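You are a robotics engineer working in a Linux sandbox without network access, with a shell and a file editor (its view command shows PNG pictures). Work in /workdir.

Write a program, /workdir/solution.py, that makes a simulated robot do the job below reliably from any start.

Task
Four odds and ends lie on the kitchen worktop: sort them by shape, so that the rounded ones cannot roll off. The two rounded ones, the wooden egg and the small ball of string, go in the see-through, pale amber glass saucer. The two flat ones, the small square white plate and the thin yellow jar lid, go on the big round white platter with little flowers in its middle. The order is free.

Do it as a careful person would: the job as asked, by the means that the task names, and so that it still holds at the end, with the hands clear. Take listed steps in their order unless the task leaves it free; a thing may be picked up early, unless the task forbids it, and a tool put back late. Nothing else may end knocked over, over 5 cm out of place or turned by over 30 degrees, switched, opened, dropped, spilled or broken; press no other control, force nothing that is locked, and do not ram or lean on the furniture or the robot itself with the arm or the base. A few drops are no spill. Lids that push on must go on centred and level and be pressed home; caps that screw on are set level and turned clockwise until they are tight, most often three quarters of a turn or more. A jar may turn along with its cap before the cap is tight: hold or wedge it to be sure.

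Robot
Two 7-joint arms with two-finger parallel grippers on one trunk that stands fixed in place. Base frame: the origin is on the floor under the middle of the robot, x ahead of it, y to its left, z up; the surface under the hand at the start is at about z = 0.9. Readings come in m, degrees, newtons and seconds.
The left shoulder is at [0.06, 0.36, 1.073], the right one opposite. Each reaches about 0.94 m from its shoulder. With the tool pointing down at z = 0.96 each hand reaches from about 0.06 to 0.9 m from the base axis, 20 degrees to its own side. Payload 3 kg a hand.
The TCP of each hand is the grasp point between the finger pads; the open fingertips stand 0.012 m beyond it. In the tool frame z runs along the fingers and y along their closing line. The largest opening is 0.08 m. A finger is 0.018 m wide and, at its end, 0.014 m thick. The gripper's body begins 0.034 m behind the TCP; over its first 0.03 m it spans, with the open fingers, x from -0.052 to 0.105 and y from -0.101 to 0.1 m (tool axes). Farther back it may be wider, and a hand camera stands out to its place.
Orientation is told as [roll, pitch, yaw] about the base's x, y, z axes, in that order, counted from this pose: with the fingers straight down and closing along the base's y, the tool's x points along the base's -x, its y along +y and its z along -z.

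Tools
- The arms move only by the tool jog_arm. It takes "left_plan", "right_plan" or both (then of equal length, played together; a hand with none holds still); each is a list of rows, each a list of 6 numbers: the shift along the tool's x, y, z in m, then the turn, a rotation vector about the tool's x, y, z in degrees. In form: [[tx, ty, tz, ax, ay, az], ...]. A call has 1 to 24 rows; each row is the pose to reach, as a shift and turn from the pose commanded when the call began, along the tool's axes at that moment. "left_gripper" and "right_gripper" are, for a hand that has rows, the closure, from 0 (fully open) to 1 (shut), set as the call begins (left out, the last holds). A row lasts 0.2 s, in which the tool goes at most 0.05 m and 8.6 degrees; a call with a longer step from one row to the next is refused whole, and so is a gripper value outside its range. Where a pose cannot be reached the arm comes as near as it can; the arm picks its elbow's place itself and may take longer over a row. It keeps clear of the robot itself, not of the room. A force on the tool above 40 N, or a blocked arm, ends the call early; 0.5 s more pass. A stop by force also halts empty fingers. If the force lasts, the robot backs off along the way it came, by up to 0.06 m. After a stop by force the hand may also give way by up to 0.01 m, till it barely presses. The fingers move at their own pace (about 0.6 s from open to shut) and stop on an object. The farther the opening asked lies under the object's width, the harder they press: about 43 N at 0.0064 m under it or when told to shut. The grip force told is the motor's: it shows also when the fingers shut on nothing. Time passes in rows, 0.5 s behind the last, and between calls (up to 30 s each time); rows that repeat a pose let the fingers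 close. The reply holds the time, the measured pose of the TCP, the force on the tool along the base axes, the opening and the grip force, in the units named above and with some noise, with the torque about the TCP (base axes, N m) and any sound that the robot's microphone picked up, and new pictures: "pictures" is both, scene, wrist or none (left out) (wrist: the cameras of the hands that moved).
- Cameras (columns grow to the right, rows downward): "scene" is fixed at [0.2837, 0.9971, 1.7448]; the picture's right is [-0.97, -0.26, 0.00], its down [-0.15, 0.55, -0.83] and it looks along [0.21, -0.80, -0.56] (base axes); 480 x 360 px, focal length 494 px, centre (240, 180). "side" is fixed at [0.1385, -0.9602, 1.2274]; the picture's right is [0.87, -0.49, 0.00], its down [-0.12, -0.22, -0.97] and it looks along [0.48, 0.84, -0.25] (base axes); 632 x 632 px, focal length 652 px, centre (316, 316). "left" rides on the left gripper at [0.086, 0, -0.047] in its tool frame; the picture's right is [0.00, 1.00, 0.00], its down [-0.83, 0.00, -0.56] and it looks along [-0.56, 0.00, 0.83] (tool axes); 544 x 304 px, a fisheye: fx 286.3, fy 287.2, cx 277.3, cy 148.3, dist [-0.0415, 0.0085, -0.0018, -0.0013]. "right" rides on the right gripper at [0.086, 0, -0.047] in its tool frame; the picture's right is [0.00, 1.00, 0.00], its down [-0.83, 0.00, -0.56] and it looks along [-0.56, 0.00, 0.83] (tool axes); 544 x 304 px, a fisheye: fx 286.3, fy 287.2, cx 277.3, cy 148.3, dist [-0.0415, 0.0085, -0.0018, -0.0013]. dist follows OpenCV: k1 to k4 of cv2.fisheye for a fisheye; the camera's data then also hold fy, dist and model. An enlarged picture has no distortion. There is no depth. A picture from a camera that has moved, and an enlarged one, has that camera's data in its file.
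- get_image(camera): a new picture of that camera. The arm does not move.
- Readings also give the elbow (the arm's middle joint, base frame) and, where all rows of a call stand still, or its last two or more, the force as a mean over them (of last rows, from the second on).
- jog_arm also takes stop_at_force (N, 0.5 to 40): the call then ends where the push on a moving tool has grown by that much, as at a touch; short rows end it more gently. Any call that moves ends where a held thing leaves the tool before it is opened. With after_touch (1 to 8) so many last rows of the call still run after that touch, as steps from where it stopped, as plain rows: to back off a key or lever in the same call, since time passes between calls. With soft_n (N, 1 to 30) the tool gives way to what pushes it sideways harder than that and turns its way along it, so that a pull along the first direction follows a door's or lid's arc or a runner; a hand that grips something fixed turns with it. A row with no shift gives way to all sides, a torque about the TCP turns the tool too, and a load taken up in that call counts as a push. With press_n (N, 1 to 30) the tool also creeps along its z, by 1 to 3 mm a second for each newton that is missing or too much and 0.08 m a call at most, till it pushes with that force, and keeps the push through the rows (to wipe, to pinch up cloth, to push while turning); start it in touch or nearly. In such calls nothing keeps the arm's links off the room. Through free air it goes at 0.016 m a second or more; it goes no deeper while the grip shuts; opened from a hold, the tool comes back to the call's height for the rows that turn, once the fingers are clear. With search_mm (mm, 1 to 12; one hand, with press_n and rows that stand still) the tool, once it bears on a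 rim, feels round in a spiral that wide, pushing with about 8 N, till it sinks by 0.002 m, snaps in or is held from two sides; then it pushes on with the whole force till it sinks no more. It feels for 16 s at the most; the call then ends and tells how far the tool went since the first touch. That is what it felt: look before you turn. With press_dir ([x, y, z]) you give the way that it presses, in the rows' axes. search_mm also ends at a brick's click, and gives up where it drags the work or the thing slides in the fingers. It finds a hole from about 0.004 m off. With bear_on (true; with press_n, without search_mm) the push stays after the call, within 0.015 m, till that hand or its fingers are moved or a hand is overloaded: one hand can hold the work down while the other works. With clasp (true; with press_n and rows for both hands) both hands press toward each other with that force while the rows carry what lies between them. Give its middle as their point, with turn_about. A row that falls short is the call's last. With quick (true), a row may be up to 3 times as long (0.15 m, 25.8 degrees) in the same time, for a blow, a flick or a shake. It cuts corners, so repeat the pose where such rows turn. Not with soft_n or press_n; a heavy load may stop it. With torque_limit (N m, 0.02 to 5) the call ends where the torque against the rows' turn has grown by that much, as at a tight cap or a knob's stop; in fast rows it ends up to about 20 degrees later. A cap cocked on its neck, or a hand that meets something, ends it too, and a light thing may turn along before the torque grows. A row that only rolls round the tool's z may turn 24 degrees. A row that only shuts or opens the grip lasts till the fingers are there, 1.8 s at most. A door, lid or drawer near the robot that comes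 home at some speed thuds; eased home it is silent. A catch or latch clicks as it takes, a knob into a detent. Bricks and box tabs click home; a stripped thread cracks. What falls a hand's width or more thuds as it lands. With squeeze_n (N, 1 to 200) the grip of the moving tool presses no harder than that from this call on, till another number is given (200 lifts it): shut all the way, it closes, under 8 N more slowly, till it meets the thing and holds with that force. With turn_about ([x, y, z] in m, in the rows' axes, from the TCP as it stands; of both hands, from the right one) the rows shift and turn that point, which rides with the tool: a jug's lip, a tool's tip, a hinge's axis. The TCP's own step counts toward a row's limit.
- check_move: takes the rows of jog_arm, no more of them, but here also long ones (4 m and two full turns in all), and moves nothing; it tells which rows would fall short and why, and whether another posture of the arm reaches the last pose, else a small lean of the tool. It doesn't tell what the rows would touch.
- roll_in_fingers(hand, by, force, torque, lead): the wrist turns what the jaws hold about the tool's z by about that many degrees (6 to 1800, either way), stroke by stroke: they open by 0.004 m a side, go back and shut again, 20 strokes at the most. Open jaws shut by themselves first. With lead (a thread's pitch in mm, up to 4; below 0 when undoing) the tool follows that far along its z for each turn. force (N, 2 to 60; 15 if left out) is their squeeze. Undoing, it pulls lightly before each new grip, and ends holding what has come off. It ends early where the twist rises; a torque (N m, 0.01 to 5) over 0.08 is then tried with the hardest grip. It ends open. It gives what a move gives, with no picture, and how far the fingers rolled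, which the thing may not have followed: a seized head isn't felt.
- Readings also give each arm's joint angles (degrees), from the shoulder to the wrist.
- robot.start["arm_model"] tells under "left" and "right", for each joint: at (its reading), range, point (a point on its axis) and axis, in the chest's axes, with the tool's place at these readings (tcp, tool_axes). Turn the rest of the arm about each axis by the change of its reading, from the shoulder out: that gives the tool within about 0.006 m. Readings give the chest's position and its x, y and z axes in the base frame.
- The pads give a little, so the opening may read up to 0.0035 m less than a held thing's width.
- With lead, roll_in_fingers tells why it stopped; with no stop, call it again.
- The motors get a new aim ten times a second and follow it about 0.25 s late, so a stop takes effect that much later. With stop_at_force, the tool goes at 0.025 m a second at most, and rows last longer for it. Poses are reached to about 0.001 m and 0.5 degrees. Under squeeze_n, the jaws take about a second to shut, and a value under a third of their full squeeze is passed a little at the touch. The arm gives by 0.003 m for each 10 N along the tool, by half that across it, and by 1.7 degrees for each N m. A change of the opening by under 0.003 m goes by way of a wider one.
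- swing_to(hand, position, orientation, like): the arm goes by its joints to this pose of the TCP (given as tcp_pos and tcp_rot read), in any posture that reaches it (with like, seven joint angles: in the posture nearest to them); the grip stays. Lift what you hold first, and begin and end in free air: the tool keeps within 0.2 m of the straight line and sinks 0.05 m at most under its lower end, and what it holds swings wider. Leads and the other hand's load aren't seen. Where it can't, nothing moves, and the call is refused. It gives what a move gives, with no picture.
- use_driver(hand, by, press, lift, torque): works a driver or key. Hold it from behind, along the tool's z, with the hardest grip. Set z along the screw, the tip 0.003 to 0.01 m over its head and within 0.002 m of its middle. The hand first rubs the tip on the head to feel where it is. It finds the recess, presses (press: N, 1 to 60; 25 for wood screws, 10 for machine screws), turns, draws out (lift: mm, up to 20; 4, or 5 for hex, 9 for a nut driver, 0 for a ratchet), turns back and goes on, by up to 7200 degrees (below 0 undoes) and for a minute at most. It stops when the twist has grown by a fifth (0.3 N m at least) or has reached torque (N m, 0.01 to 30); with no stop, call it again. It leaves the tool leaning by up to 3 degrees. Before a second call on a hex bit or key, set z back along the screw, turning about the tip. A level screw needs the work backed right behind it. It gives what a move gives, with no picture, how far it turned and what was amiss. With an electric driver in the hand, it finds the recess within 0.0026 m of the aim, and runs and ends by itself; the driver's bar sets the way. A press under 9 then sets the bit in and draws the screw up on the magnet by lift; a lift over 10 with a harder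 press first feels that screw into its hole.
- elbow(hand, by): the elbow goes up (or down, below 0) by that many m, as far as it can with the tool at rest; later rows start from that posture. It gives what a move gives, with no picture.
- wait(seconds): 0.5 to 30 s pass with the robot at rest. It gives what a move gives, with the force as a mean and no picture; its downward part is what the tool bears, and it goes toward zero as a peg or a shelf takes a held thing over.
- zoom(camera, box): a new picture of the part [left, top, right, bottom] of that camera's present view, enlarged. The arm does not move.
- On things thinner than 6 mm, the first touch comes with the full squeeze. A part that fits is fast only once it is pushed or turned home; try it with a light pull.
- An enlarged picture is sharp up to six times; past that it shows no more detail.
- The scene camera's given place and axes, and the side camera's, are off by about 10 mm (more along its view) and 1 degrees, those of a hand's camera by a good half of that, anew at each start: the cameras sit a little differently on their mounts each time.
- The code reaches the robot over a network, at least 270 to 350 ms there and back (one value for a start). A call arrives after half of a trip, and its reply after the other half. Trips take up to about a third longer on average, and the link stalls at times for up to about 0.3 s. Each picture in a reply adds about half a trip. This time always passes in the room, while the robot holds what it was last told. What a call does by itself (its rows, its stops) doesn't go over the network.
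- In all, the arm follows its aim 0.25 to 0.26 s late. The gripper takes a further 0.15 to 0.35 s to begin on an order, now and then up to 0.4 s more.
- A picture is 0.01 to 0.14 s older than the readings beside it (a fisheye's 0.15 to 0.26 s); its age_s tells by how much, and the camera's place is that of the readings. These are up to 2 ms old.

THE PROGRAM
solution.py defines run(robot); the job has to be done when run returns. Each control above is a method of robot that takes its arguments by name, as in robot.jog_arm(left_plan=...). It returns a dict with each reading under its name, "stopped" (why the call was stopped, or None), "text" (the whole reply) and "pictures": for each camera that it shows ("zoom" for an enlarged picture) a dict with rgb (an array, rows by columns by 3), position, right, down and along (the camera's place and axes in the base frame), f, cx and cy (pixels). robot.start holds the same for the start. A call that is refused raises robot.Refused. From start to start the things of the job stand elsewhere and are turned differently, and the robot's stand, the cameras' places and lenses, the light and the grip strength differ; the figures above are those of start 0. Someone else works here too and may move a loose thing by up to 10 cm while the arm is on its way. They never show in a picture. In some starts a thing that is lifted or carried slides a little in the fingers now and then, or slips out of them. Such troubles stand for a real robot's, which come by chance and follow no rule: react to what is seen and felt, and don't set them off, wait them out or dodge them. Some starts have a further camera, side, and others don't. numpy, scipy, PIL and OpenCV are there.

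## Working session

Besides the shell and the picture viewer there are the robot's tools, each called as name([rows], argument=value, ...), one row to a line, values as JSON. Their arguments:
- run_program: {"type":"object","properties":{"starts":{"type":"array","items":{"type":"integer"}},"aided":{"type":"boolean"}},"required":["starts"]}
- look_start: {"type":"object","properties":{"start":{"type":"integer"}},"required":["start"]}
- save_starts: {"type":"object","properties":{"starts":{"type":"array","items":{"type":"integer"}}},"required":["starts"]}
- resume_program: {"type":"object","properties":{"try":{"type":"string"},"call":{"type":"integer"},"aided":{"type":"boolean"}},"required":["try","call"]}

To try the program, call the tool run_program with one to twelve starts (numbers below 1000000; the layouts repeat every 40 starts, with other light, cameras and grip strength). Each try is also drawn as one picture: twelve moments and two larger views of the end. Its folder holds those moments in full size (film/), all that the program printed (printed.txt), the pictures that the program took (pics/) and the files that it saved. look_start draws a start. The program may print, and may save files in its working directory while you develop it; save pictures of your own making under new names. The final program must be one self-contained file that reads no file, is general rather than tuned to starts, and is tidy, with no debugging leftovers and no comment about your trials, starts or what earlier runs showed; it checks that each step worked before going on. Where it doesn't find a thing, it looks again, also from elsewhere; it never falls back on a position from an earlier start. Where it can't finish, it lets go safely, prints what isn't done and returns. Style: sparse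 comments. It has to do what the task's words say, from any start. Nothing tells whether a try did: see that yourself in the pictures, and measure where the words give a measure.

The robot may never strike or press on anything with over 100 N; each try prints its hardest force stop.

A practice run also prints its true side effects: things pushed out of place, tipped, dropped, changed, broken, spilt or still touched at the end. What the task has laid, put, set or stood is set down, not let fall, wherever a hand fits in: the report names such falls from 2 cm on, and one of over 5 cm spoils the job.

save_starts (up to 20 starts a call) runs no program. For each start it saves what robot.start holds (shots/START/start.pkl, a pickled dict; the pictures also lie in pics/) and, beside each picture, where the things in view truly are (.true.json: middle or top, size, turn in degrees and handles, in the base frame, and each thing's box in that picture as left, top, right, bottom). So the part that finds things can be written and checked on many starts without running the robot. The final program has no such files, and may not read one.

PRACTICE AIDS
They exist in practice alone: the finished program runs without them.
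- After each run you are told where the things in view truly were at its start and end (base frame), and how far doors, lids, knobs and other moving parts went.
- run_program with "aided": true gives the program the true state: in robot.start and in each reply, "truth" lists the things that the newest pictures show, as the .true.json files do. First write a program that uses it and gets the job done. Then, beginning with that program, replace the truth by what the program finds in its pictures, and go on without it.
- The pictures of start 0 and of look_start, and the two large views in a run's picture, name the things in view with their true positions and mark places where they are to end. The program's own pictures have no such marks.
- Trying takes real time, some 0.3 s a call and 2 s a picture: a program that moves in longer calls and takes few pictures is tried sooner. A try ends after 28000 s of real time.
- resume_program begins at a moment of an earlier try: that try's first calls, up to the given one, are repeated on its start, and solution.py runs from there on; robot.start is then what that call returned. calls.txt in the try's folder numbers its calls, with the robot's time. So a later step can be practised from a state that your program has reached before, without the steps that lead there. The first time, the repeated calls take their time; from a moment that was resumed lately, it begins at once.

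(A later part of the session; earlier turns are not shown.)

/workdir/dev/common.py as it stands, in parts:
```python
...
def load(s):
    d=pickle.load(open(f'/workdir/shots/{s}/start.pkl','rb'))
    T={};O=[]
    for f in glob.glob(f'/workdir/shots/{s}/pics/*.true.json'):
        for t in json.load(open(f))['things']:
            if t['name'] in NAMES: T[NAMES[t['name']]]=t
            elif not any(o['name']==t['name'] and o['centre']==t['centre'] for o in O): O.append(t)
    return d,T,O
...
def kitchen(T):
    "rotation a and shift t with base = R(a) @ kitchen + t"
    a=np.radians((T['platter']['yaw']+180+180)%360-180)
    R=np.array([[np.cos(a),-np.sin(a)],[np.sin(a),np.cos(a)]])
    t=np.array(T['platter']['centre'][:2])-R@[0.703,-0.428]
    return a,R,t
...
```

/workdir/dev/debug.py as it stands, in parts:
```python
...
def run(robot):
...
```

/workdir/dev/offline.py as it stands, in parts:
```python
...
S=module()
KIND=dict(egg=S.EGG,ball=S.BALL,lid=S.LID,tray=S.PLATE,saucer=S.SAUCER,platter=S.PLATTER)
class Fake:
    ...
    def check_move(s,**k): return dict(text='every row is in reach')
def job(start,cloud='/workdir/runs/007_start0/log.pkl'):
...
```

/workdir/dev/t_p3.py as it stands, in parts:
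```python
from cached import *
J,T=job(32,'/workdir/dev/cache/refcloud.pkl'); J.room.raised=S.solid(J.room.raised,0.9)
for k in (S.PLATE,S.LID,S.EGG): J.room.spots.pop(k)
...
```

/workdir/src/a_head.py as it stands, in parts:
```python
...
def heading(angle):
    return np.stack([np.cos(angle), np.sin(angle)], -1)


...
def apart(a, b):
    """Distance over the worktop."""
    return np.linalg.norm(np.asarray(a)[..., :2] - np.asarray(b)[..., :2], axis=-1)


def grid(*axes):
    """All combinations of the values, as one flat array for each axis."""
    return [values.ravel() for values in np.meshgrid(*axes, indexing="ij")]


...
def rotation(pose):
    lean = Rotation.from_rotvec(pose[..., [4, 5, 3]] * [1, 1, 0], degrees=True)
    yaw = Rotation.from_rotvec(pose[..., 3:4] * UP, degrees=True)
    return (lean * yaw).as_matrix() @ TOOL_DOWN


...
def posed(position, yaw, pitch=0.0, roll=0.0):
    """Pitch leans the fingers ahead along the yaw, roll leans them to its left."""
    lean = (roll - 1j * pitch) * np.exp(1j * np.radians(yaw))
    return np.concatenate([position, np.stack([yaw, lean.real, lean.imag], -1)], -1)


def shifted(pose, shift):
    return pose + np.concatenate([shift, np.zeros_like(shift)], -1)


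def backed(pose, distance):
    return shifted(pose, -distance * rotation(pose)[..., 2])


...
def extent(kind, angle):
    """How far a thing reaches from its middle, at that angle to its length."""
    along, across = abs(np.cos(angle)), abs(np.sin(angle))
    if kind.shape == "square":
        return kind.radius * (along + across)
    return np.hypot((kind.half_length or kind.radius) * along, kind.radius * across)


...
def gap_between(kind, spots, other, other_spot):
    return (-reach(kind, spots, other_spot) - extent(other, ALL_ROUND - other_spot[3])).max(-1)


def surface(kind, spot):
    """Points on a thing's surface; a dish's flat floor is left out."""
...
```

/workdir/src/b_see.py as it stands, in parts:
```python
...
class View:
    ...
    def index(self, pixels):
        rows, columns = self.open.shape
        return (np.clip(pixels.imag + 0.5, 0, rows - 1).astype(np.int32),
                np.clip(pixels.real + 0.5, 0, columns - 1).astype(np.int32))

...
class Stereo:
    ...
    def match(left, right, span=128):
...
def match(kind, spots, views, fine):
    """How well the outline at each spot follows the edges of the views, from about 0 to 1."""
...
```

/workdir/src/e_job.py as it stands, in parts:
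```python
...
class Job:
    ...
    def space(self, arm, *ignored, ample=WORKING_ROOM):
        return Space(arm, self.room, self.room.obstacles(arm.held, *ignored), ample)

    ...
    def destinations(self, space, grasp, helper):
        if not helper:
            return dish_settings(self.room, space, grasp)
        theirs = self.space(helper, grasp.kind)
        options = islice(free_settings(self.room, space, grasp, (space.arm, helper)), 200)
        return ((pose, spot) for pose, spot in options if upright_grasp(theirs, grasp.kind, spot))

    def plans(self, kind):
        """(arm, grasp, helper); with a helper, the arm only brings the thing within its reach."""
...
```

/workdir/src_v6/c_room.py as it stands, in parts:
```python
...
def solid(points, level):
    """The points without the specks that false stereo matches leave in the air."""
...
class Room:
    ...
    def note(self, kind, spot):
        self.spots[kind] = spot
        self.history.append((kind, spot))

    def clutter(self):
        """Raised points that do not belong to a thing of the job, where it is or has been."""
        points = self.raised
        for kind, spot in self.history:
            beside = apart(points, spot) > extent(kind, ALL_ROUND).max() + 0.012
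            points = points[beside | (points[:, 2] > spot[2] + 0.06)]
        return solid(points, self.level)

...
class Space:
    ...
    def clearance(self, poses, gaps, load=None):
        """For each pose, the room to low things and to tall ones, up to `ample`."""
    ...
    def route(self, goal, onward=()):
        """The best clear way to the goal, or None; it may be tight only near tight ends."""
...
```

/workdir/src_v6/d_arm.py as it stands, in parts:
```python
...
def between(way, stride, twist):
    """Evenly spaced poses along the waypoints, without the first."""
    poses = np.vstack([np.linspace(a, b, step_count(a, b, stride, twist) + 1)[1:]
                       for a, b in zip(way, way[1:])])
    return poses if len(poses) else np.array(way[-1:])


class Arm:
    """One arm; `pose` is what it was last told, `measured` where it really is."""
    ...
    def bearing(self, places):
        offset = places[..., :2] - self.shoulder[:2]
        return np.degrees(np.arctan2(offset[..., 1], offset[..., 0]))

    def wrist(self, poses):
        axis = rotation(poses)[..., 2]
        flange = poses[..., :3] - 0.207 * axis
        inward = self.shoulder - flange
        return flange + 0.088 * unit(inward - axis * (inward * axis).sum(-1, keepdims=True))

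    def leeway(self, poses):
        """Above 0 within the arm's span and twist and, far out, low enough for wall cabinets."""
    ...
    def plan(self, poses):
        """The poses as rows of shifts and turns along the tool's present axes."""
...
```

View /workdir/view/r103.png

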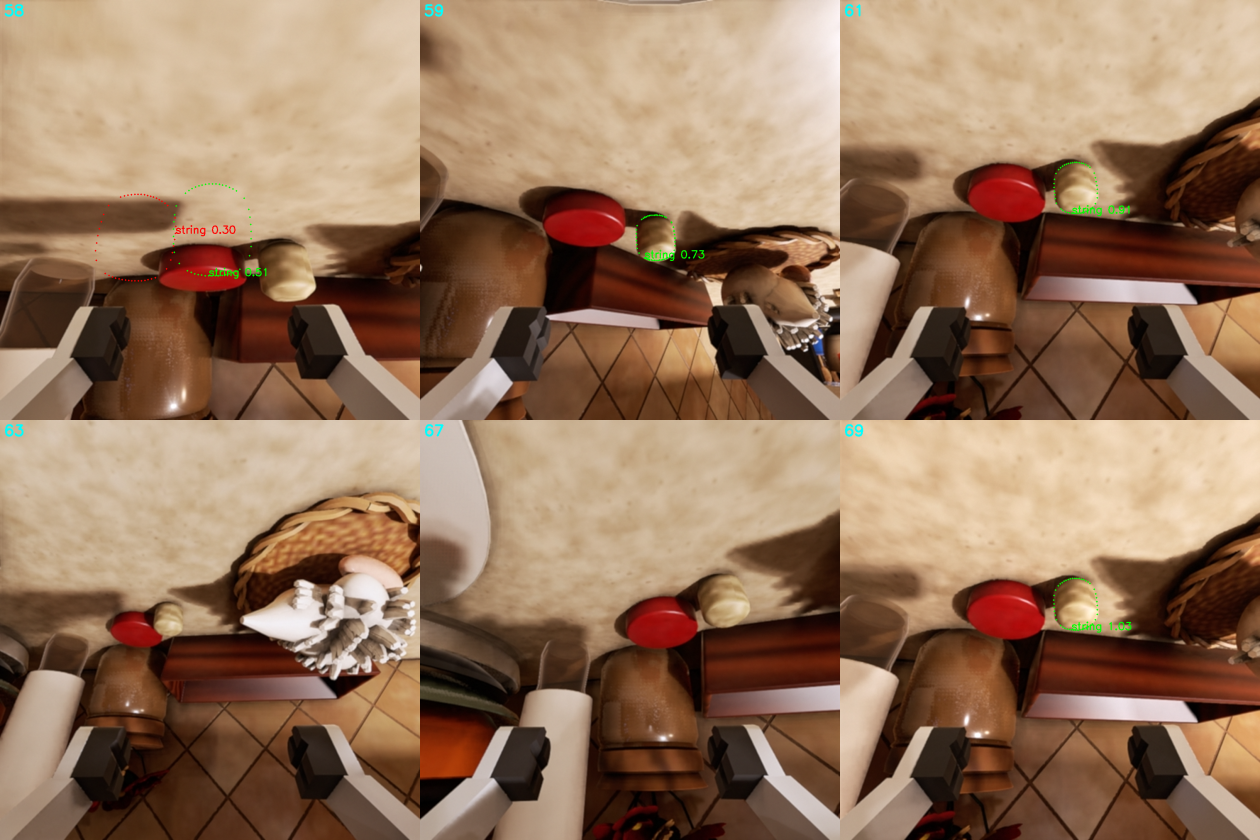

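```bash
cd /workdir && cat dev/t_plan.py; cat dev/common.py | head -40; cat > dev/t_far.py <<'EOF'
import sys,pickle
sys.path.insert(0,'/workdir/dev')
from offline import *
def restore(run,idx):
    L=pickle.load(open(f'/workdir/runs/{run}/log.pkl','rb'))
    st=L['states'][idx]
    start=int(run.split('start')[1])%40
    J,T=job(start)
    K={k.name:k for k in KIND.values()}
    J.room.raised=st['raised'].astype(float); J.room.level=st['level']
    J.room.history=[];J.room.spots={}
    for n,s in st['history']: J.room.note(K[n],s)
    for a,p in zip(J.arms,st['poses']): a.pose=p
    return J,L,st
if __name__=='__main__':
    J,L,st=restore('024_start103',3)
    print(st['tag'],J.room.spots[S.BALL])
    arm=J.arms[1]; sp=J.space(arm,S.BALL); spot=J.room.spots[S.BALL]
    b=arm.bearing(spot)
    yaw,pitch,roll,h=S.grid(b+np.arange(-180,180,7.5),np.arange(-72,73,6),np.arange(-48,49,8),(0.023,0.029))
    poses=S.posed(np.c_[np.tile(spot[:2],(len(yaw),1)),0.9+h],yaw,pitch,roll)
    lee=arm.leeway(poses); ok=np.flatnonzero((lee>0)&(np.hypot(pitch,roll)<80))
    print(len(ok))
    cl=np.vstack([sp.clearance(poses[c],0.06) for c in np.array_split(ok,len(ok)//40+1)])
    o=np.argsort(-cl.min(1))[:25]
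    for i in o: j=ok[i]; print(round(yaw[j]-b,1),pitch[j],roll[j],h[j],np.round(lee[j],1),cl[i].round(4))
    c=J.room.clutter(); c=c[S.apart(c,spot)<0.3]
    img=np.full((900,900,3),255,np.uint8)
    c=c[np.argsort(c[:,2])]
    cols=cv2.applyColorMap(np.uint8(np.clip((c[:,2:]-0.9)/0.2*255,0,255)),cv2.COLORMAP_JET)[:,0].tolist()
    for p,col in zip(c,cols): cv2.circle(img,(int(450-(p[1]-spot[1])*1500),int(450-(p[0]-spot[0])*1500)),3,col,-1)
    cv2.circle(img,(450,450),30,(0,0,0),2)
    cv2.imwrite('/workdir/view/far.png',img)
EOF
python3 dev/t_far.py
```

```text
import sys; sys.path.insert(0,'/workdir/dev')
from offline import *
r=lambda a,n=3:np.round(a,n).tolist()
verbose='-v' in sys.argv
cloud=[a for a in sys.argv[1:] if a.endswith('.pkl')]
for s in [int(a) for a in sys.argv[1:] if a.isdigit()] or range(40):
    J,T=job(s,*cloud)
    J.room.raised=S.solid(J.room.raised,0.9)
    t0=time.process_time(); out=[]
    for a in J.arms: a.pose=a.home
    todo=list(S.GOALS); fails=0
    while todo and fails<3:
        k=todo[0]
        ok=False
        for arm,g,helper in S.islice(J.plans(k),10):
            arm.pose=arm.home; arm.reading=dict(arm.reading); arm.reading[arm.side+'_finger_gap']=g.gap
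            if J.space(arm).route(S.backed(g.pose,S.APPROACH)): ok=True; break
        if not ok:
            out.append(f'NO {k.name}'); todo.append(todo.pop(0)); fails+=1; continue
        c=J.space(arm,k).clearance(g.pose[None],g.gap)[0]
        ax=S.rotation(g.pose)
        arm.held,arm.load=k,(S.surface(k,g.spot)-g.pose[:3])@ax
        arm.pose=S.shifted(g.pose,S.CARRY*ax[:,2]/ax[2,2])
        sp=J.space(arm); way=None
        for pose,spot in S.islice(J.destinations(sp,g,helper),12):
            way=sp.route(S.shifted(pose,S.UP*(0.9+S.CARRY-spot[2])))
            if way: break
        arm.held=arm.load=None
        if not way:
            out.append(f'NOWAY {k.name}'); todo.append(todo.pop(0)); fails+=1; continue
        c2=sp.clearance(pose[None],g.release_gap)[0]
        hi=max(w[2] for w in way)-arm.pose[2]
        _a,_R,_t=kitchen(T); kx=((S.between([arm.pose,*way],0.01,5)[:,:2]-_t)@_R)[:,0]; edge=kx.min()-0.52; bend=len(way)>3 or S.apart(way[0],arm.pose)>0.001
        J.room.note(k,spot)
        lean=np.linalg.norm(g.hold[4:])
        out.append(f"{k.name.split()[0][:3]}:{arm.side[0]}{'*' if helper else ''} y{g.pose[3]:.0f} l{lean:.0f} c{c[0]*1000:.0f},{c[1]*1000:.0f}/{c2[0]*1000:.0f},{c2[1]*1000:.0f}"+(f" up{hi*1000:.0f}" if hi>0.005 else '')+(f" BEND e{edge*1000:.0f}" if bend else '')+(f" l{np.linalg.norm(pose[4:]):.0f}" if abs(np.linalg.norm(pose[4:])-lean)>1 else '')+(f" {r(spot[:2]-(0 if helper else J.room.spots[S.GOALS[k]][:2]))}" if verbose else ''))
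        if not helper: todo.pop(0)
    print(s,' | '.join(out),f'{time.process_time()-t0:.1f}s',flush=True)
import pickle, json, glob, numpy as np
NAMES={'darning egg':'egg','amber glass saucer':'saucer','small ball of kitchen string':'ball','pulp tray':'tray','floral cake platter':'platter','spare jar lid':'lid'}
def load(s):
    d=pickle.load(open(f'/workdir/shots/{s}/start.pkl','rb'))
    T={};O=[]
    for f in glob.glob(f'/workdir/shots/{s}/pics/*.true.json'):
        for t in json.load(open(f))['things']:
            if t['name'] in NAMES: T[NAMES[t['name']]]=t
            elif not any(o['name']==t['name'] and o['centre']==t['centre'] for o in O): O.append(t)
    return d,T,O
import cv2
def kitchen(T):
    "rotation a and shift t with base = R(a) @ kitchen + t"
    a=np.radians((T['platter']['yaw']+180+180)%360-180)
    R=np.array([[np.cos(a),-np.sin(a)],[np.sin(a),np.cos(a)]])
    t=np.array(T['platter']['centre'][:2])-R@[0.703,-0.428]
    return a,R,t
def project(p,X):
    d=np.asarray(X)-p['position']
    x,y,z=d@p['right'],d@p['down'],d@p['along']
    if p.get('model')=='fisheye':
        r=np.hypot(x,y)+1e-12; th=np.arctan2(r,z); k=p['dist']
        s=th*(1+k[0]*th**2+k[1]*th**4+k[2]*th**6+k[3]*th**8)/r
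        s=np.where(th<1.3,s,1e4)
        return np.stack([p['cx']+p['f']*x*s,p['cy']+p['fy']*y*s],-1)
    z=np.where(z>0,z,1e-6)
    return np.stack([p['cx']+p['f']*x/z,p['cy']+p.get('fy',p['f'])*y/z],-1)
def top(p,z,xr,yr,res,R=np.eye(2),t=np.zeros(2)):
    xs=np.arange(xr[1],xr[0],-res); ys=np.arange(yr[1],yr[0],-res)
    X,Y=np.meshgrid(xs,ys,indexing='ij')
    P=np.stack([X,Y],-1)@R.T+t
    uv=project(p,np.dstack([P,np.full(X.shape,z)])).astype(np.float32)
    return cv2.remap(p['rgb'],uv[...,0],uv[...,1],cv2.INTER_LINEAR)
there is no way to take the ball of string [ 0.9649     -0.1635      0.89980165  0.          0.          0.        ]
0Traceback (most recent call last):
  File "/workdir/dev/t_far.py", line 24, in <module>
    cl=np.vstack([sp.clearance(poses[c],0.06) for c in np.array_split(ok,len(ok)//40+1)])
                  ~~~~~~~~~~~~^^^^^^^^^^^^^^^
  File "sol", line 674, in clearance
  File "sol", line 649, in distances
    return umr_minimum(a, axis, None, out, keepdims, initial, where)
ValueError: zero-size array to reduction operation minimum which has no identity
```

View /workdir/view/far.png

```text
The path /workdir/view/far.png does not exist. Please provide a valid path.
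```

```bash
cd /workdir && cat dev/t_slip.py; ls dev/exp; head -30 dev/x4.py; python3 - <<'EOF'
import pickle
L=pickle.load(open('/workdir/runs/024_start103/log.pkl','rb'))
for i in (43,44,48,50): print(L['views'][i]['truth']['darning egg'])
EOF
grep -n -B6 -A3 "left the tool" runs/024_start103/trace.txt | cut -c1-200 | head -30
```

```text
import glob,re,sys,ast
for f in sorted(sum((glob.glob(f'runs/{p}_*/trace.txt') for p in sys.argv[1:]),[])):
    L=open(f).read().split('\n'); out=[]
    for i,l in enumerate(L):
        if l.startswith('pick'):
            kind=re.search(r'(plate|lid|egg|ball)',l).group(1); gaps=[]; res='-'; z0=None; t0=None
            pz=float(re.search(r'\[[^\]]*, ([\d.]+)\]',l).group(1))
            for j in range(i+1,len(L)):
                m=L[j]
                g=re.match(r'   #\d+ t([\d.]+) \w n(\d+) (\[.*?\]) (\[.*?\]) gap ([\d.-]+) ([\d.-]+)',m)
                if m.startswith('set_down'): sz=float(re.search(r'\[[^\]]*, ([\d.]+)\]',m).group(1))
                if g:
                    z=ast.literal_eval(g.group(3))[2]
                    if "'gripper': 1.0" in m and z0 is None: z0=z; t0=float(g.group(1)); F=g.group(6)
                    if z0: gaps.append(float(g.group(5))*1000)
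                    if z0 and ('left the tool' in m or gaps[-1]<1): res=f'SLIP(z{(z-z0)*1000:.0f})'; break
                    if z0 and 'TOUCH' in m: res=f'dz{((z-sz)-(z0-pz))*1000:+.1f}'; gaps.pop(); break
                if m.startswith(('inspect','transfer')): break
            if z0:
                gg=[x for x in gaps if x>1] or [0]
                out.append(f"{kind} {res} g{gg[0]:.1f}"+(f">{gg[-1]:.1f}" if abs(gg[-1]-gg[0])>0.5 else ''))
    print(f[5:-10],'F',F,' | '.join(out))
balldata.py
ballfit.py
ballfit2.py
corr.py
drop.py
dropball.py
same.py
unwrap.py
def run(robot):
    x=X(robot); h='right'
    T=lambda n:np.array(truth(robot.start,n)['centre'])
    sa=T('amber glass saucer'); pl=T('floral cake platter')
    import io,contextlib
    def probe(h,p,R,z0,z1,tag):
        with contextlib.redirect_stdout(io.StringIO()):
            x.go(h,[p[0],p[1],z0],R,grip=1); x.go(h,[p[0],p[1],z1],R,stop_at_force=2.5,step=0.004)
        print(tag,x.r[h+'_tcp_pos'],x.r[h+'_tcp_rot'],bool(x.r['stopped']))
        with contextlib.redirect_stdout(io.StringIO()): x.go(h,[p[0],p[1],z0],R)
    x.go(h,[sa[0],sa[1],1.0],ori(0),grip=1)
    for r in(0,0.02,0.03,0.04,0.05): probe(h,sa+[r,0,0],ori(0),0.945,0.905,f'saucer {r}')
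    x.go(h,[0.6,-0.2,1.0],ori(0)); x.go(h,[pl[0],pl[1],1.0],ori(0))
    for r in(0,0.05,0.07,0.085,0.1,0.115): probe(h,pl+[-r,0,0],ori(0),0.945,0.905,f'platter {r}')
    x.go(h,[0.45,-0.35,1.1],ori(0))
    h='left'
    x.go(h,[0.72,0.22,1.05],ori(0),grip=1)
    for t in(0,20,28,36,44): probe(h,[0.77,0.2],ori(0,t),0.98,0.9,f'camera low {t}')
    x.go(h,[0.68,0.2,1.1],ori(0))
    for t in(30,45): probe(h,[0.68,0.21],ori(0,t,180),0.97,0.9,f'back {t}')
    x.go(h,[0.68,0.2,1.1],ori(0)); x.go(h,[0.68,0.2,1.1],ori(-90)); x.go(h,[0.7,0.2,1.1],ori(-175))
    for t in(50,62): probe(h,[0.8,0.23],ori(-175,t,5),0.97,0.9,f'body low {t}')
    x.go(h,[0.6,0.2,1.1],ori(-175,0))
{'name': 'darning egg', 'centre': [0.775, -0.218, 0.92], 'size': [0.042, 0.06, 0.04], 'yaw': -142.0, 'tilt': 0, 'foot_top_z': [0.9, 0.94]}
{'name': 'darning egg', 'centre': [0.827, -0.188, 0.92], 'size': [0.042, 0.06, 0.04], 'yaw': 30.0, 'tilt': 180, 'foot_top_z': [0.9, 0.94]}
{'name': 'darning egg', 'centre': [0.827, -0.188, 0.92], 'size': [0.042, 0.06, 0.04], 'yaw': 30.0, 'tilt': 180, 'foot_top_z': [0.9, 0.94]}
{'name': 'darning egg', 'centre': [0.647, -0.024, 0.925], 'size': [0.042, 0.06, 0.04], 'yaw': 30.0, 'tilt': 180, 'foot_top_z': [0.905, 0.945]}
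117-   #147 t323.7 r n15 [0.7742, -0.2174, 0.969] [0.1, -0.1, -49.8] gap 0.0611 0.1 F [-0.7, 0.2, -0.5]  
118-pick @147 t323.7 right wooden egg [0.775, -0.218, 0.915] [-50.0, 0.0, 0.0] gap 0.061 clear [0.022, 0.025]
119-  detect egg* v[43] 0.94 [0.773, -0.215] | 0.22 [0.736, -0.232] tint [0.14, 0.08] err [-2.0, 3.0] 0.8s
120-   #149 t328.9 r n14 [0.7744, -0.2176, 0.9153] [0.1, -0.1, -49.8] gap 0.0611 0.0 F [0.3, -0.5, 0.2] {'t_force': 3.5} 
121-   #150 t331.4 r n3 [0.7744, -0.2176, 0.9153] [0.1, -0.1, -49.8] gap 0.0413 23.1 F [0.3, 0.2, 0.1] {'gripper': 1.0} 
122-   #151 t333.5 r n6 [0.7752, -0.2178, 0.9623] [0.1, -0.1, -49.8] gap 0.0312 0.0 F [-1.0, 0.5, 1.1]  
123:   #153 t336.2 r n17 [0.7752, -0.2178, 0.9622] [0.1, -0.1, -49.8] gap 0.0 16.4 F [0.0, 0.4, 0.2]  stopped in row 1 (right hand): the held thing left the tool; the commanded pose is now the measure
124-let_go @153 t336.2 
125-   #154 t337.7 r n3 [0.7752, -0.2179, 0.9623] [0.1, -0.1, -49.8] gap 0.0 16.9 F [-0.1, -0.4, 0.1] {'gripper': 1.0} 
126:SETBACK the right arm did not get through: stopped in row 1 (right hand): the held thing left the tool; the commanded pose is now the measured one
127-transfer @154 t337.7 wooden egg level 0.8998 l[1.0, 0.3, -12.3] r[-0.4, -1.9, 14.3]
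128-   #156 t343.9 r n24 [0.8125, -0.2102, 1.0197] [-0.1, -0.1, 51.1] gap 0.0 16.7 F [1.0, 1.0, 0.3]  
129-   #158 t346.0 r n4 [0.7741, -0.1789, 1.0196] [-0.2, -0.1, 51.1] gap 0.0 16.9 F [0.0, -0.7, 0.5]  
```

```bash
cd /workdir && for r in 011 012 014 023 024; do python3 dev/t_slip.py $r; done 2>&1 | cut -c1-220
```

```text
011_start40 F 26.6 plate SLIP(z0) g0.0 | plate dz-0.1 g3.9 | lid dz-0.1 g76.6 | lid dz+5.2 g76.6 | egg dz+0.8 g41.1 | ball dz-0.2 g38.6
011_start48 F 22.4 plate dz+0.0 g4.0 | lid dz-0.1 g76.5 | lid dz-0.1 g76.5 | egg dz+0.1 g41.2 | ball dz-0.2 g38.6
011_start53 F 26.8 plate SLIP(z47) g4.0 | lid dz+0.0 g76.4 | lid dz-0.2 g76.6 | lid dz+0.6 g76.5 | egg SLIP(z46) g40.9 | egg dz-0.2 g42.7 | ball dz-0.2 g38.7
011_start56 F 25.6 plate dz+0.2 g4.1 | lid dz+0.1 g76.9 | lid dz-0.2 g76.7 | egg dz-0.0 g41.1 | ball dz+0.0 g38.8
011_start62 F 21.7 plate dz+0.4 g4.3 | lid dz+0.1 g76.8 | egg dz-0.1 g40.1 | ball dz+0.2 g39.0
011_start64 F 24.4 plate dz+0.0 g4.0 | lid dz+0.1 g76.4 | egg dz-0.2 g41.2 | ball dz-0.1 g38.5
011_start72 F 22.7 plate dz+0.0 g4.0 | lid dz+4.3 g76.2 | lid dz+0.1 g76.7 | egg dz+0.7 g41.2 | ball dz+1.8 g38.8>37.5
012_start112 F 24.9 plate SLIP(z0) g0.0 | plate dz-0.1 g4.0 | lid dz+0.0 g76.5 | lid dz-1.3 g76.4 | egg dz+0.3 g41.5 | ball dz-0.0 g38.6
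012_start41 F 30.7 plate dz-0.2 g4.0 | lid dz-0.5 g76.4 | egg SLIP(z46) g41.1 | egg dz-0.1 g40.8 | ball dz+0.2 g38.5
012_start42 F 24.0 plate dz+0.1 g4.0 | lid SLIP(z46) g76.3 | lid dz-1.0 g76.4 | lid dz+0.4 g76.7 | egg dz+0.0 g41.1 | ball dz+5.4 g38.5>37.9
012_start45 F 26.0 plate dz-0.3 g4.2 | lid dz-0.1 g76.6 | egg SLIP(z46) g41.4 | egg SLIP(z48) g39.5 | ball dz+0.1 g38.8>38.3 | egg SLIP(z48) g42.5
012_start46 F 21.0 plate dz+0.0 g3.8 | lid dz-0.1 g76.7 | egg dz-0.2 g41.3 | ball dz-0.5 g38.7
012_start49 F 28.5 plate dz-0.2 g3.8 | lid dz+0.1 g76.6 | lid dz+3.6 g76.5>75.7 | egg SLIP(z46) g41.0 | ball dz+6.7 g38.5 | egg dz+0.1 g41.4
012_start50 F 25.6 plate dz-0.1 g4.0 | lid dz+0.3 g76.6 | lid dz+0.1 g77.0 | egg dz-0.2 g41.0 | ball dz+3.7 g38.0
012_start75 F 25.8 plate dz-0.3 g4.1 | lid dz+0.0 g76.2 | lid dz+0.4 g76.4 | egg dz+1.6 g41.8 | ball dz+0.0 g38.5
014_start112 F 26.0 plate dz-1.2 g3.8 | lid dz+0.2 g76.2 | lid dz-0.4 g76.4 | egg dz-0.1 g41.1 | ball dz-0.1 g38.9
014_start41 F 30.7 plate SLIP(z47) g4.0 | lid dz+0.6 g76.1 | egg SLIP(z45) g41.2 | egg dz+0.0 g52.0>52.7 | ball dz+0.6 g38.6>37.9
014_start45 F 25.6 plate dz+0.0 g3.8 | lid dz+3.5 g76.5 | lid SLIP(z47) g76.2>52.7 | egg SLIP(z45) g41.0>1.1 | egg dz+0.2 g41.0 | ball dz+0.1 g38.2 | lid dz+7.5 g76.7>75.8
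014_start49 F 29.4 plate dz+0.0 g3.6 | lid dz+0.0 g76.2 | lid dz+0.0 g76.5 | egg dz+0.2 g41.1 | ball dz+0.8 g38.4
014_start51 F 27.0 plate dz-0.3 g4.0 | lid dz-0.2 g76.8 | lid dz-0.3 g76.7 | egg dz+0.1 g40.4 | ball dz-0.2 g38.6
014_start53 F 27.4 plate dz+1.1 g3.9 | lid SLIP(z12) g76.3 | lid dz+2.3 g76.3 | egg dz-0.1 g41.0 | ball dz-0.1 g38.7
014_start72 F 22.8 plate dz+0.0 g4.0 | lid dz+0.2 g76.4 | lid dz+6.6 g76.7 | egg dz+0.2 g41.2 | ball SLIP(z42) g38.6 | ball dz+0.1 g38.5
014_start90 F 21.7 plate dz+0.0 g4.1 | lid dz-0.2 g76.7 | egg dz-0.3 g41.3 | ball dz+0.4 g38.6
023_start83 F 29.9 plate dz+0.2 g4.0 | lid dz+1.0 g76.6 | lid dz-1.2 g76.0 | egg dz+0.0 g59.2 | ball dz-0.2 g38.6
023_start84 F 24.5 plate dz+0.1 g4.0 | lid dz+0.0 g76.6 | lid dz+0.2 g76.6 | lid dz+0.0 g76.6 | egg dz+0.1 g41.7 | ball dz+0.0 g39.1
023_start87 F 32.7 plate SLIP(z46) g4.0 | lid dz-0.1 g76.0 | lid dz+0.0 g76.3 | egg dz+0.1 g41.2 | ball dz+0.0 g38.8 | plate dz-1.3 g3.8
023_start92 F 25.1 plate dz+0.2 g4.4 | lid dz+3.3 g76.3 | egg dz+0.2 g59.2 | ball dz-0.3 g38.8
023_start94 F 24.1 plate SLIP(z47) g3.7 | plate dz+1.9 g3.7 | lid dz-0.2 g77.0 | lid dz+4.2 g76.6>75.9 | egg dz-0.3 g40.9 | ball dz+0.2 g38.4
023_start95 F 25.2 plate dz+0.0 g3.9 | lid dz-0.1 g76.0 | egg dz+0.3 g41.4 | ball dz-0.2 g38.4
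023_start97 F 21.4 plate dz-0.1 g4.1 | lid dz-0.2 g76.6 | lid dz+0.1 g76.5 | egg dz-0.1 g41.1 | ball dz-0.1 g38.4
023_start98 F 30.2 plate SLIP(z47) g4.1 | plate SLIP(z0) g0.0 | lid dz+7.7 g76.4>75.5 | egg dz-0.2 g39.6 | ball dz-0.1 g38.4 | plate dz+3.8 g4.0
024_start100 F 22.7 plate dz+0.2 g4.2 | lid dz-0.4 g76.5 | lid dz+0.0 g76.5 | egg dz-0.2 g41.3 | ball dz-0.1 g38.5
024_start101 F 23.2 plate dz-0.9 g4.1 | lid dz+0.6 g76.9>76.2 | lid dz-0.3 g76.5 | egg dz+0.1 g41.1 | ball dz+2.3 g38.6
024_start103 F 23.3 plate dz-0.1 g4.0 | lid dz-1.0 g76.7 | lid dz+0.0 g76.5 | egg SLIP(z47) g41.3>31.2 | egg dz-0.3 g41.3
024_start105 F 25.2 plate dz-0.2 g4.2 | lid dz-0.6 g76.5 | lid dz+0.0 g76.9 | egg dz-0.2 g41.3 | ball dz-0.3 g38.6
024_start106 F 28.4 plate dz-1.0 g4.3 | lid dz-0.1 g76.5 | egg dz-0.2 g41.0 | ball dz+0.0 g38.5
024_start107 F 25.0 plate dz+0.1 g4.0 | lid dz-0.3 g76.4 | lid dz+6.7 g76.4 | egg dz-0.1 g40.0 | ball dz+0.3 g38.6
024_start108 F 28.5 plate dz+0.0 g4.1 | lid dz-0.1 g76.5 | lid dz+4.3 g76.0 | egg dz-0.2 g41.1 | ball dz-0.2 g38.7
024_start99 F 25.7 plate dz-0.2 g4.0 | lid dz-0.1 g76.2 | egg dz+0.2 g41.3 | ball dz+0.3 g38.6
```

```bash
cd /workdir && cat > dev/t_roll.py <<'EOF'
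import pickle,glob,re,ast,sys,numpy as np
for f in sorted(glob.glob('runs/*/trace.txt')):
    L=open(f).read().split('\n'); run=f.split('/')[1]; log=None
    for i,l in enumerate(L):
        if l.startswith('pick') and 'egg' in l:
            rows=[]
            for j in range(i+1,len(L)):
                m=L[j]
                g=re.match(r'   #(\d+) t([\d.]+) \w n(\d+) (\[.*?\]) (\[.*?\]) gap ([\d.-]+) ([\d.-]+)',m)
                if g: rows.append((int(g.group(1)),ast.literal_eval(g.group(4)),ast.literal_eval(g.group(5)),float(g.group(6)),m))
                if m.startswith(('inspect','transfer')): break
            k=[n for n,r in enumerate(rows) if 'left the tool' in r[4] or r[3]<0.005]
            if not k: continue
            log=log or pickle.load(open(f'runs/{run}/log.pkl','rb'))
            c0=rows[0][0]; r=rows[k[0]]
            bef=[v['truth'].get('darning egg') for v in log['views'] if v['call']<=c0][-1]
            aft=[v['truth'].get('darning egg') for v in log['views'] if v['call']>r[0]]
            if not bef: continue
            aft=aft[1] if len(aft)>1 else None
            sa=[v['truth'].get('amber glass saucer') for v in log['views'] if v['call']<=c0][-1]
            row=re.search(r'row (\d+)',r[4])
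            print(run,'yaw',round(rows[0][2][2]),'from',rows[0][1][:2],'slip at',r[1],'row',row and row.group(1),'g',[round(x[3]*1000) for x in rows[:k[0]+1]],'| before',bef['yaw'],bef['tilt'],'after',aft and (aft['centre'],aft['yaw'],aft['tilt']),'d',aft and np.round(np.subtract(aft['centre'][:2],r[1][:2])*1000),'saucer d',round(np.linalg.norm(np.subtract(sa['centre'][:2],r[1][:2]))*1000))
EOF
python3 dev/t_roll.py; head -50 dev/exp/drop.py; head -30 dev/exp/corr.py; head -20 dev/exp/unwrap.py; head -20 dev/exp/same.py
```

```text
011_start53 yaw 86 from [0.7101, -0.2223] slip at [0.6358, -0.0932, 0.9682] row 11 g [61, 61, 41, 41, 0] | before 176.0 0 after ([0.632, -0.19, 0.92], 11.0, 53) d [ -4. -97.] saucer d 48
012_start41 yaw 48 from [0.4493, 0.3352] slip at [0.4489, 0.3357, 0.9675] row 6 g [61, 41, 0] | before 136.0 0 after ([0.45, 0.336, 0.92], 134.0, 0) d [1. 0.] saucer d 147
012_start45 yaw -5 from [0.7629, -0.2368] slip at [0.7318, -0.0959, 0.9676] row 11 g [61, 41, 41, 0] | before -97.0 0 after ([0.701, -0.266, 0.92], 135.0, 90) d [ -31. -170.] saucer d 43
012_start45 yaw -39 from [0.7024, -0.2664] slip at [0.7008, -0.2671, 0.9689] row 6 g [61, 40, 0] | before 135.0 90 after ([0.713, -0.251, 0.92], 100.0, 127) d [12. 16.] saucer d 215
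012_start45 yaw -5 from [0.7137, -0.2517] slip at [0.7006, -0.0642, 0.9686] row 14 g [62, 42, 42, 0] | before 100.0 127 after ([0.721, -0.057, 0.925], 154.0, 90) d [20.  7.] saucer d 27
012_start49 yaw -68 from [0.7432, -0.2222] slip at [0.7428, -0.2228, 0.9681] row 6 g [61, 41, 0] | before 19.0 0 after ([0.744, -0.223, 0.92], 16.0, 0) d [ 1. -0.] saucer d 155
014_start41 yaw 47 from [0.4497, 0.3349] slip at [0.4049, 0.4548, 0.9609] row 10 g [61, 41, 41, 0] | before 136.0 0 after ([0.44, 0.364, 0.92], 159.0, 53) d [ 35. -91.] saucer d 26
014_start45 yaw -5 from [0.7614, -0.2362] slip at [0.7612, -0.236, 0.962] row 6 g [62, 41, 1] | before -97.0 0 after ([0.764, -0.232, 0.92], -98.0, 0) d [3. 4.] saucer d 207
024_start103 yaw -50 from [0.7744, -0.2176] slip at [0.7752, -0.2178, 0.9622] row 1 g [61, 41, 31, 0] | before -142.0 0 after ([0.827, -0.188, 0.92], 30.0, 180) d [52. 30.] saucer d 221

def run(robot):
    arm = Arm(robot, "right")
    T = {}
    def see(r):
        for t in r.get("truth") or []: T[t["name"]] = t
    see(robot.start)
    def truth():
        see(robot.get_image(camera="scene"))
        return T[NAME]
    def near_yaw(a, period):
        b = arm.bearing(np.array(T[NAME]["centre"])) + 30
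        return (a - b + period / 2) % period - period / 2 + b
    truth()
    for height, lengthwise, r in CONFIGS:
        t = T[NAME]; c = np.array(t["centre"])
        if c[2] < 0.88 or apart(c, arm.shoulder) > 0.83: print("lost", c); return
        arm.follow([posed(np.r_[arm.pose[:2], 1.0], arm.pose[3]), posed(c + [0, 0, 0.06], near_yaw(arm.pose[3], 360))])
        arm.grip(0.07)
        rests = np.array([[*(c[:2] + d), c[2] - 0.02, 0, 0, 0] for d in disc(np.zeros(2), 0.012, 0.003)])
        spot, score = candidates(EGG, rests, [arm.view()], 1)[0]
        yaw = near_yaw(np.degrees(spot[3]), 180)
        arm.follow([posed(c + [0, 0, 0.06], yaw), posed(c - [0, 0, 0.003], yaw)], stride=0.015)
        arm.grip(0); gap = arm.gap
        s = np.array(T["amber glass saucer"]["centre"])
        z = 0.9 + height + 0.017
        want = DIRECTION if lengthwise else DIRECTION - 90
        try:
            arm.follow([posed(np.r_[c[:2], 0.965], yaw), posed(np.r_[s[:2] + r * heading(np.radians(DIRECTION)), 0.965], want), posed(np.r_[s[:2] + r * heading(np.radians(DIRECTION)), z], want)], stride=0.02)
        except Setback as e:
            print("slip"); robot.wait(seconds=2); truth(); continue
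        at = arm.pose[:2].copy()
        arm.reading = robot.jog_arm(right_plan=[[0] * 6] * 14, right_gripper=0.0, pictures="none")
        arm.follow([shifted(arm.pose, np.array([0, 0, 0.06]))])
        before = t["tilt"]; t = truth()
        d = np.array(t["centre"][:2]) - at; u = heading(np.radians(DIRECTION))
        print(f"h{height*1000:.0f} {'L' if lengthwise else 'B'} r{r*1000:.0f} g{gap*1000:.0f} tilt {before}>{t['tilt']} out {d@u*1000:.0f} side {np.cross(u,d)*1000:.0f}")
import pickle,numpy as np,cv2,itertools
D=pickle.load(open('dev/cache/unw.pkl','rb'))
def cc(a,b):
    (A,ma),(B,mb)=a,b
    P=lambda x:np.fft.rfft2(np.pad(np.float32(x),((0,60),(0,0))))
    sh=(A.shape[0]+60,A.shape[1])
    n=np.fft.irfft2(P(ma)*P(mb).conj(),sh); c=np.fft.irfft2(P(A)*P(B).conj(),sh)
    z=c/np.sqrt(np.maximum(n,3000)); z=np.r_[z[-30:],z[:31]]; n=np.r_[n[-30:],n[:31]]
    z/=z[n>3000].std(); i,j=np.unravel_index(z.argmax(),z.shape)
    return f"z{z.max():.1f} dx{i-30} roll{((j+360)%720-360)/2:.0f}"
for g in (range(6),range(6,11)):
    for i,j in itertools.combinations(g,2): print(i,j,cc(D[i],D[j]))
import sys,pickle
exec(open('src/a_head.py').read()+open('src/b_see.py').read())
from scipy.optimize import minimize
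def fit(view,centre):
    rests=np.array([[*(centre[:2]+d),centre[2]-0.02,0,0,0] for d in disc(np.zeros(2),0.012,0.002)])
    spot,score=candidates(EGG,rests,[view],1)[0]
    f=lambda p:-match(EGG,(spot+np.r_[p[:3]*1e-3,p[3]*0.03,0,0])[None],[view],True)[0]
    best=min((minimize(f,np.r_[unit(view.origin-centre)*k,0],method='Nelder-Mead',options=dict(initial_simplex=np.r_[np.zeros((1,4)),0.6*np.eye(4)]+np.r_[unit(view.origin-centre)*k,0],xatol=.02,fatol=1e-3)) for k in (-6,-3,0,3,6)),key=lambda r:r.fun)
    return spot+np.r_[best.x[:3]*1e-3,best.x[3]*.03,0,0],-best.fun
def unwrap(view,spot,N=720,M=240):
    a,ph=np.meshgrid(np.linspace(-0.8,0.8,M),np.arange(N)*2*np.pi/N-np.pi,indexing='ij')
    rr=np.sqrt(1-a*a); S=np.array([.030,.0205,.020])
    u=np.stack([a,rr*np.sin(ph),rr*np.cos(ph)],-1); ax=thing_axes(spot)
    P=spot[:3]+((u+UP)*S)@ax; n=unit((u/S)@ax)
    facing=(n*unit(view.origin-P)).sum(-1)
    px,_=view.project(P)
    g=np.log(np.float32(view.rgb)+10)
    im=cv2.remap(cv2.GaussianBlur(g,(0,0),0.8),np.float32(px.real),np.float32(px.imag),cv2.INTER_LINEAR,borderMode=cv2.BORDER_REPLICATE)
    ok=(facing>0.35)&(px.real>2)&(px.real<541)&(px.imag>2)&(px.imag<541)
    return im,ok
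import sys,glob,types,numpy as np
def module(d):
    m=types.ModuleType(d); sys.modules[d]=m
    exec(compile(''.join(open(f).read() for f in sorted(glob.glob(f'/workdir/{d}/*.py'))),d,'exec'),m.__dict__); return m
A,B=module('src_v6'),module('src')
sp=np.array([[.7,.1,.9,.4,.1,-.05],[.6,.2,.905,1.4,0,0]]); eye=np.array([.62,.05,1.08])
for k in ('EGG','LID','PLATE','SAUCER','PLATTER','BALL'): print(k,abs(A.outline(getattr(A,k),sp,eye,32)-B.outline(getattr(B,k),sp,eye,32)).max())
```

```bash
cd /workdir && cat > dev/t_moves.py <<'EOF'
import pickle,glob,re,sys,numpy as np
N={'darning egg':'egg','amber glass saucer':'saucer','small ball of kitchen string':'ball','pulp tray':'plate','floral cake platter':'platter','spare jar lid':'lid'}
n=0
for d in sorted(sum((glob.glob(f'runs/{p}_*') for p in sys.argv[1:]),[])):
    try: L=pickle.load(open(d+'/log.pkl','rb'))
    except Exception: continue
    T=open(d+'/trace.txt').read().split('\n'); n+=1
    picks={}
    for i,l in enumerate(T):
        if l.startswith('pick'):
            k=re.search(r'(plate|lid|egg|ball)',l).group(1)
            for m in T[i+1:]:
                if m.startswith(('transfer','inspect')): break
                if "'gripper': 1.0" in m: picks.setdefault(k,int(m.split()[0][1:])); break
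    for name,k in N.items():
        last=None
        for v in L['views']:
            t=v['truth'].get(name)
            if t is None: continue
            if v['call']>picks.get(k,1e9): break
            if last is not None and np.linalg.norm(np.subtract(t['centre'],last['centre']))>0.008:
                print(d[5:],k,'@',v['call'],last['centre'][:2],'->',t['centre'][:2],round(np.linalg.norm(np.subtract(t['centre'],last['centre']))*1000),'mm turn',(t['yaw']-last['yaw']+180)%360-180)
            last=t
print(n,'runs')
EOF
python3 dev/t_moves.py 008 009 010 011 012 013 014 021 022 023 024
```

```text
008_start1 saucer @ 196 [0.382, 0.467] -> [0.385, 0.475] 9 mm turn 5.0
008_start1 saucer @ 199 [0.385, 0.475] -> [0.389, 0.482] 8 mm turn 5.0
008_start1 saucer @ 211 [0.389, 0.482] -> [0.376, 0.588] 107 mm turn 22.0
008_start1 ball @ 126 [0.711, 0.428] -> [0.671, 0.353] 85 mm turn -7.0
009_start24 egg @ 265 [0.578, 0.324] -> [0.539, 0.284] 56 mm turn -4.0
009_start35 lid @ 84 [0.63, 0.286] -> [0.671, 0.195] 100 mm turn 4.0
010_start37 egg @ 60 [0.561, 0.437] -> [0.608, 0.389] 67 mm turn -3.0
012_start45 saucer @ 73 [0.67, -0.05] -> [0.725, -0.053] 55 mm turn 2.0
012_start49 egg @ 123 [0.698, -0.251] -> [0.743, -0.223] 53 mm turn 3.0
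014_start41 ball @ 158 [0.711, 0.428] -> [0.744, 0.383] 56 mm turn -5.0
014_start45 lid @ 88 [0.657, 0.104] -> [0.737, 0.076] 85 mm turn 2.0
014_start53 ball @ 169 [0.865, -0.196] -> [0.856, -0.258] 63 mm turn -7.0
014_start90 lid @ 124 [0.571, 0.293] -> [0.584, 0.216] 78 mm turn 5.0
022_start7 saucer @ 76 [0.609, -0.024] -> [0.628, 0.024] 52 mm turn -2.0
023_start83 egg @ 156 [0.761, -0.202] -> [0.742, -0.124] 80 mm turn -9.0
023_start87 plate @ 68 [0.6, -0.21] -> [0.629, -0.216] 30 mm turn 0.0
024_start100 egg @ 145 [0.692, -0.246] -> [0.615, -0.205] 87 mm turn -7.0
024_start103 ball @ 201 [0.906, -0.233] -> [0.964, -0.164] 90 mm turn -5.0
024_start105 lid @ 109 [0.568, 0.248] -> [0.613, 0.325] 89 mm turn -6.0
63 runs
```

```bash
cd /workdir && cat > dev/t_mc.py <<'EOF'
import sys; sys.path.insert(0,'/workdir/dev')
from offline import *
from scipy.spatial import cKDTree
r=lambda a,n=3:np.round(a,n).tolist()
def move(J,k):
    "simulate one transfer; returns info or None"
    for _ in range(2):
        ok=False
        for a in J.arms: a.pose=a.home
        for arm,g,helper in S.islice(J.plans(k),10):
            arm.pose=arm.home; arm.reading=dict(arm.reading); arm.reading[arm.side+'_finger_gap']=g.gap
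            if J.space(arm).route(S.backed(g.pose,S.APPROACH)): ok=True; break
        if not ok: return None
        c=J.space(arm,k).clearance(g.pose[None],g.gap)[0]
        ax=S.rotation(g.pose)
        arm.held,arm.load=k,(S.surface(k,g.spot)-g.pose[:3])@ax
        arm.pose=S.lifted(g) if hasattr(S,'lifted') else S.shifted(g.pose,S.CARRY*ax[:,2]/ax[2,2])
        sp=J.space(arm); way=None
        for pose,spot in S.islice(J.destinations(sp,g,helper),12):
            way=sp.route(S.shifted(pose,S.UP*(0.9+S.CARRY-spot[2])))
            if way: break
        arm.held=arm.load=None
        if not way: return None
        J.room.note(k,spot)
        if not helper: return f"{arm.side[0]} lean {np.linalg.norm(g.hold[4:]):.0f} c{r(c*1000,0)}"
def cases(layouts,per):
    for s in layouts:
        rng=np.random.default_rng(s)
        J,T=job(s,'/workdir/dev/cache/refcloud.pkl'); cloud=S.solid(J.room.raised,0.9); J.room.raised=cloud
        clutter=J.room.clutter(); tree=cKDTree(clutter[:,:2]); a,R,t=kitchen(T); spots=dict(J.room.spots)
        for name in ('ball','egg','lid','saucer','tray'):
            k=KIND[name]; n=0
            for _ in range(60):
                sp=spots[k]+np.r_[rng.uniform(.05,.1)*S.heading(rng.uniform(0,6.283)),0,rng.uniform(-.17,.17),0,0]
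                if k is S.BALL: sp[3]=0
                size=S.extent(k,S.ALL_ROUND).mean()
                if ((sp[:2]-t)@R)[0]<0.52+size or tree.query(sp[:2])[0]<size+0.008: continue
                if any(S.gap_between(k,sp,o,q)<0.008 for o,q in spots.items() if o is not k): continue
                yield s,name,sp,clutter
                n+=1
                if n==per: break
def trial(s,name,sp,clutter):
    J,T=job(s,'/workdir/dev/cache/refcloud.pkl'); J.room.raised=clutter; k=KIND[name]
    J.room.spots[S.BALL][3]=0; J.room.spots[S.LID][3]=0
    J.room.history=[]; J.room.spots[k]=sp; J.room.clutter=lambda:clutter
    order=list(S.GOALS); targets=[S.EGG,S.BALL] if name=='saucer' else [k]
    for o in order[:order.index(targets[0])]: J.room.spots.pop(o)
    out=[]
    for o in targets: out.append(move(J,o))
    if not all(out):
        for o in order:
            if o not in targets: J.room.spots.pop(o,None)
        out=[x or move(J,o) for x,o in zip(out,targets)]
    return out,min(np.linalg.norm(sp[:3]+[0,0,.02]-a.shoulder) for a in J.arms)
if __name__=='__main__':
    part=int(sys.argv[1]); fails=[]
    for s,name,sp,clutter in cases(range(part,40,2),4):
        t0=time.process_time(); out,d=trial(s,name,sp,clutter)
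        print('OK ' if all(out) else 'BAD',s,name,r(sp[:4]),f'd{d:.3f}',out,f'{time.process_time()-t0:.1f}s',flush=True)
EOF
export OMP_NUM_THREADS=1 OPENBLAS_NUM_THREADS=1; (timeout 560 python3 dev/t_mc.py 0 > dev/cache/mc0.txt 2>&1 &) ; timeout 560 python3 dev/t_mc.py 1 > dev/cache/mc1.txt 2>&1; cat dev/cache/mc?.txt | awk '{print $1,$3}' | sort | uniq -c; grep -h BAD dev/cache/mc?.txt | cut -c1-120
```

```text
      1 BAD ball
    103 OK ball
    104 OK egg
    104 OK lid
    100 OK saucer
     39 OK tray
BAD 5 ball [0.94, -0.168, 0.9, 0.0] d0.913 [None] 1.0s
```

```bash
cd /workdir && tail -qn1 dev/cache/mc?.txt; cat dev/cache/mc?.txt | sed 's/.*\] d\([0-9.]*\) /\1 /' | sort -r | head -12; for s in $(seq 0 39); do python3 - $s <<'EOF'
import sys; sys.path.insert(0,'/workdir/dev')
from common import *
d,T,O=load(int(sys.argv[1]))
f=lambda k:min(np.linalg.norm(np.subtract(T[k]['centre'],[0.06,y,1.073])) for y in(.36,-.36))
print(sys.argv[1],f"{f('ball'):.2f}/{f('egg'):.2f}/{f('lid'):.2f}",end='  ')
EOF
done
```

```text
OK  22 saucer [0.711, -0.082, 0.9, 3.057] d0.724 ['r lean 24 c[8.0, 16.0]', 'r lean 0 c[24.0, 25.0]'] 5.1s
OK  27 saucer [0.638, -0.02, 0.9, 3.159] d0.688 ['r lean 6 c[21.0, 25.0]', 'r lean 6 c[25.0, 25.0]'] 4.4s
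0.919 ['r lean 48 c[3.0, 8.0]'] 1.5s
0.914 ['r lean 43 c[6.0, 9.0]'] 2.0s
0.913 [None] 1.0s
0.912 ['r lean 39 c[3.0, 13.0]'] 3.1s
0.905 ['r lean 37 c[2.0, 15.0]'] 2.2s
0.905 ['r lean 36 c[11.0, 25.0]'] 0.9s
0.904 ['r lean 39 c[3.0, 10.0]'] 3.1s
0.899 ['r lean 42 c[7.0, 6.0]'] 3.4s
0.891 ['r lean 30 c[14.0, 9.0]'] 2.4s
0.891 ['r lean 30 c[14.0, 17.0]'] 2.2s
0.879 ['r lean 24 c[25.0, 21.0]'] 1.3s
0.879 ['r lean 24 c[18.0, 25.0]'] 2.8s
0 0.87/0.76/0.55  1 0.67/0.42/0.41  2 0.85/0.75/0.65  3 0.81/0.73/0.63  4 0.80/0.71/0.62  5 0.88/0.73/0.67  6 0.84/0.68/0.59  7 0.78/0.70/0.62  8 0.85/0.82/0.63  9 0.83/0.67/0.56  10 0.90/0.73/0.54  11 0.88/0.90/0.65  12 0.84/0.68/0.64  13 0.84/0.68/0.69  14 0.81/0.68/0.72  15 0.83/0.67/0.58  16 0.86/0.72/0.59  17 0.80/0.70/0.69  18 0.76/0.67/0.73  19 0.81/0.74/0.70  20 0.76/0.66/0.53  21 0.76/0.67/0.58  22 0.75/0.86/0.70  23 0.87/0.74/0.72  24 0.59/0.54/0.41  25 0.77/0.69/0.55  26 0.79/0.71/0.59  27 0.82/0.70/0.64  28 0.73/0.74/0.60  29 0.83/0.68/0.66  30 0.82/0.66/0.63  31 0.82/0.69/0.59  32 0.90/0.77/0.60  33 0.82/0.67/0.73  34 0.82/0.72/0.62  35 0.85/0.83/0.60  36 0.82/0.66/0.56  37 0.49/0.53/0.42  38 0.75/0.68/0.62  39 0.83/0.73/0.60  
```

```bash
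cd /workdir && cp solution.py dev/solution_v7_dev.py && cat src/a_head.py src/b_see.py src/c_room.py src/d_arm.py > solution.py && cat >> solution.py <<'EOF'

def run(robot):
    arm=Arm(robot,'right'); print(arm.pose.round(3))
    b=arm.bearing(np.array([0.965,-0.164]))
    for yaw,pitch in ((0,36),(0,48),(0,56),(0,64),(25,48),(-25,48),(90,48),(180,48),(180,56)):
        out=[]
        for d in (0.89,0.905,0.915,0.922,0.926,0.93,0.935):
            p=posed(np.r_[arm.shoulder[:2]+d*heading(np.radians(b)),0.925],b,pitch); p[3]+=yaw
            span=np.linalg.norm(arm.wrist(p)-arm.shoulder)
            r=robot.check_move(**arm.plan(between([arm.pose,backed(p,0.055),p],0.2,40)))
            out.append(f"{span:.3f}{'X' if 'fall short' in r['text'] else '+'}")
        print(yaw,pitch,*out,r['text'][:230])
EOF
sed -n '224,228p' runs/024_start103/calls.txt | cut -c1-150
```

```text
224 474.1 s zoom
225 475.9 s jog_arm
226 476.2 s zoom
227 479.1 s check_move
228 481.7 s jog_arm
```

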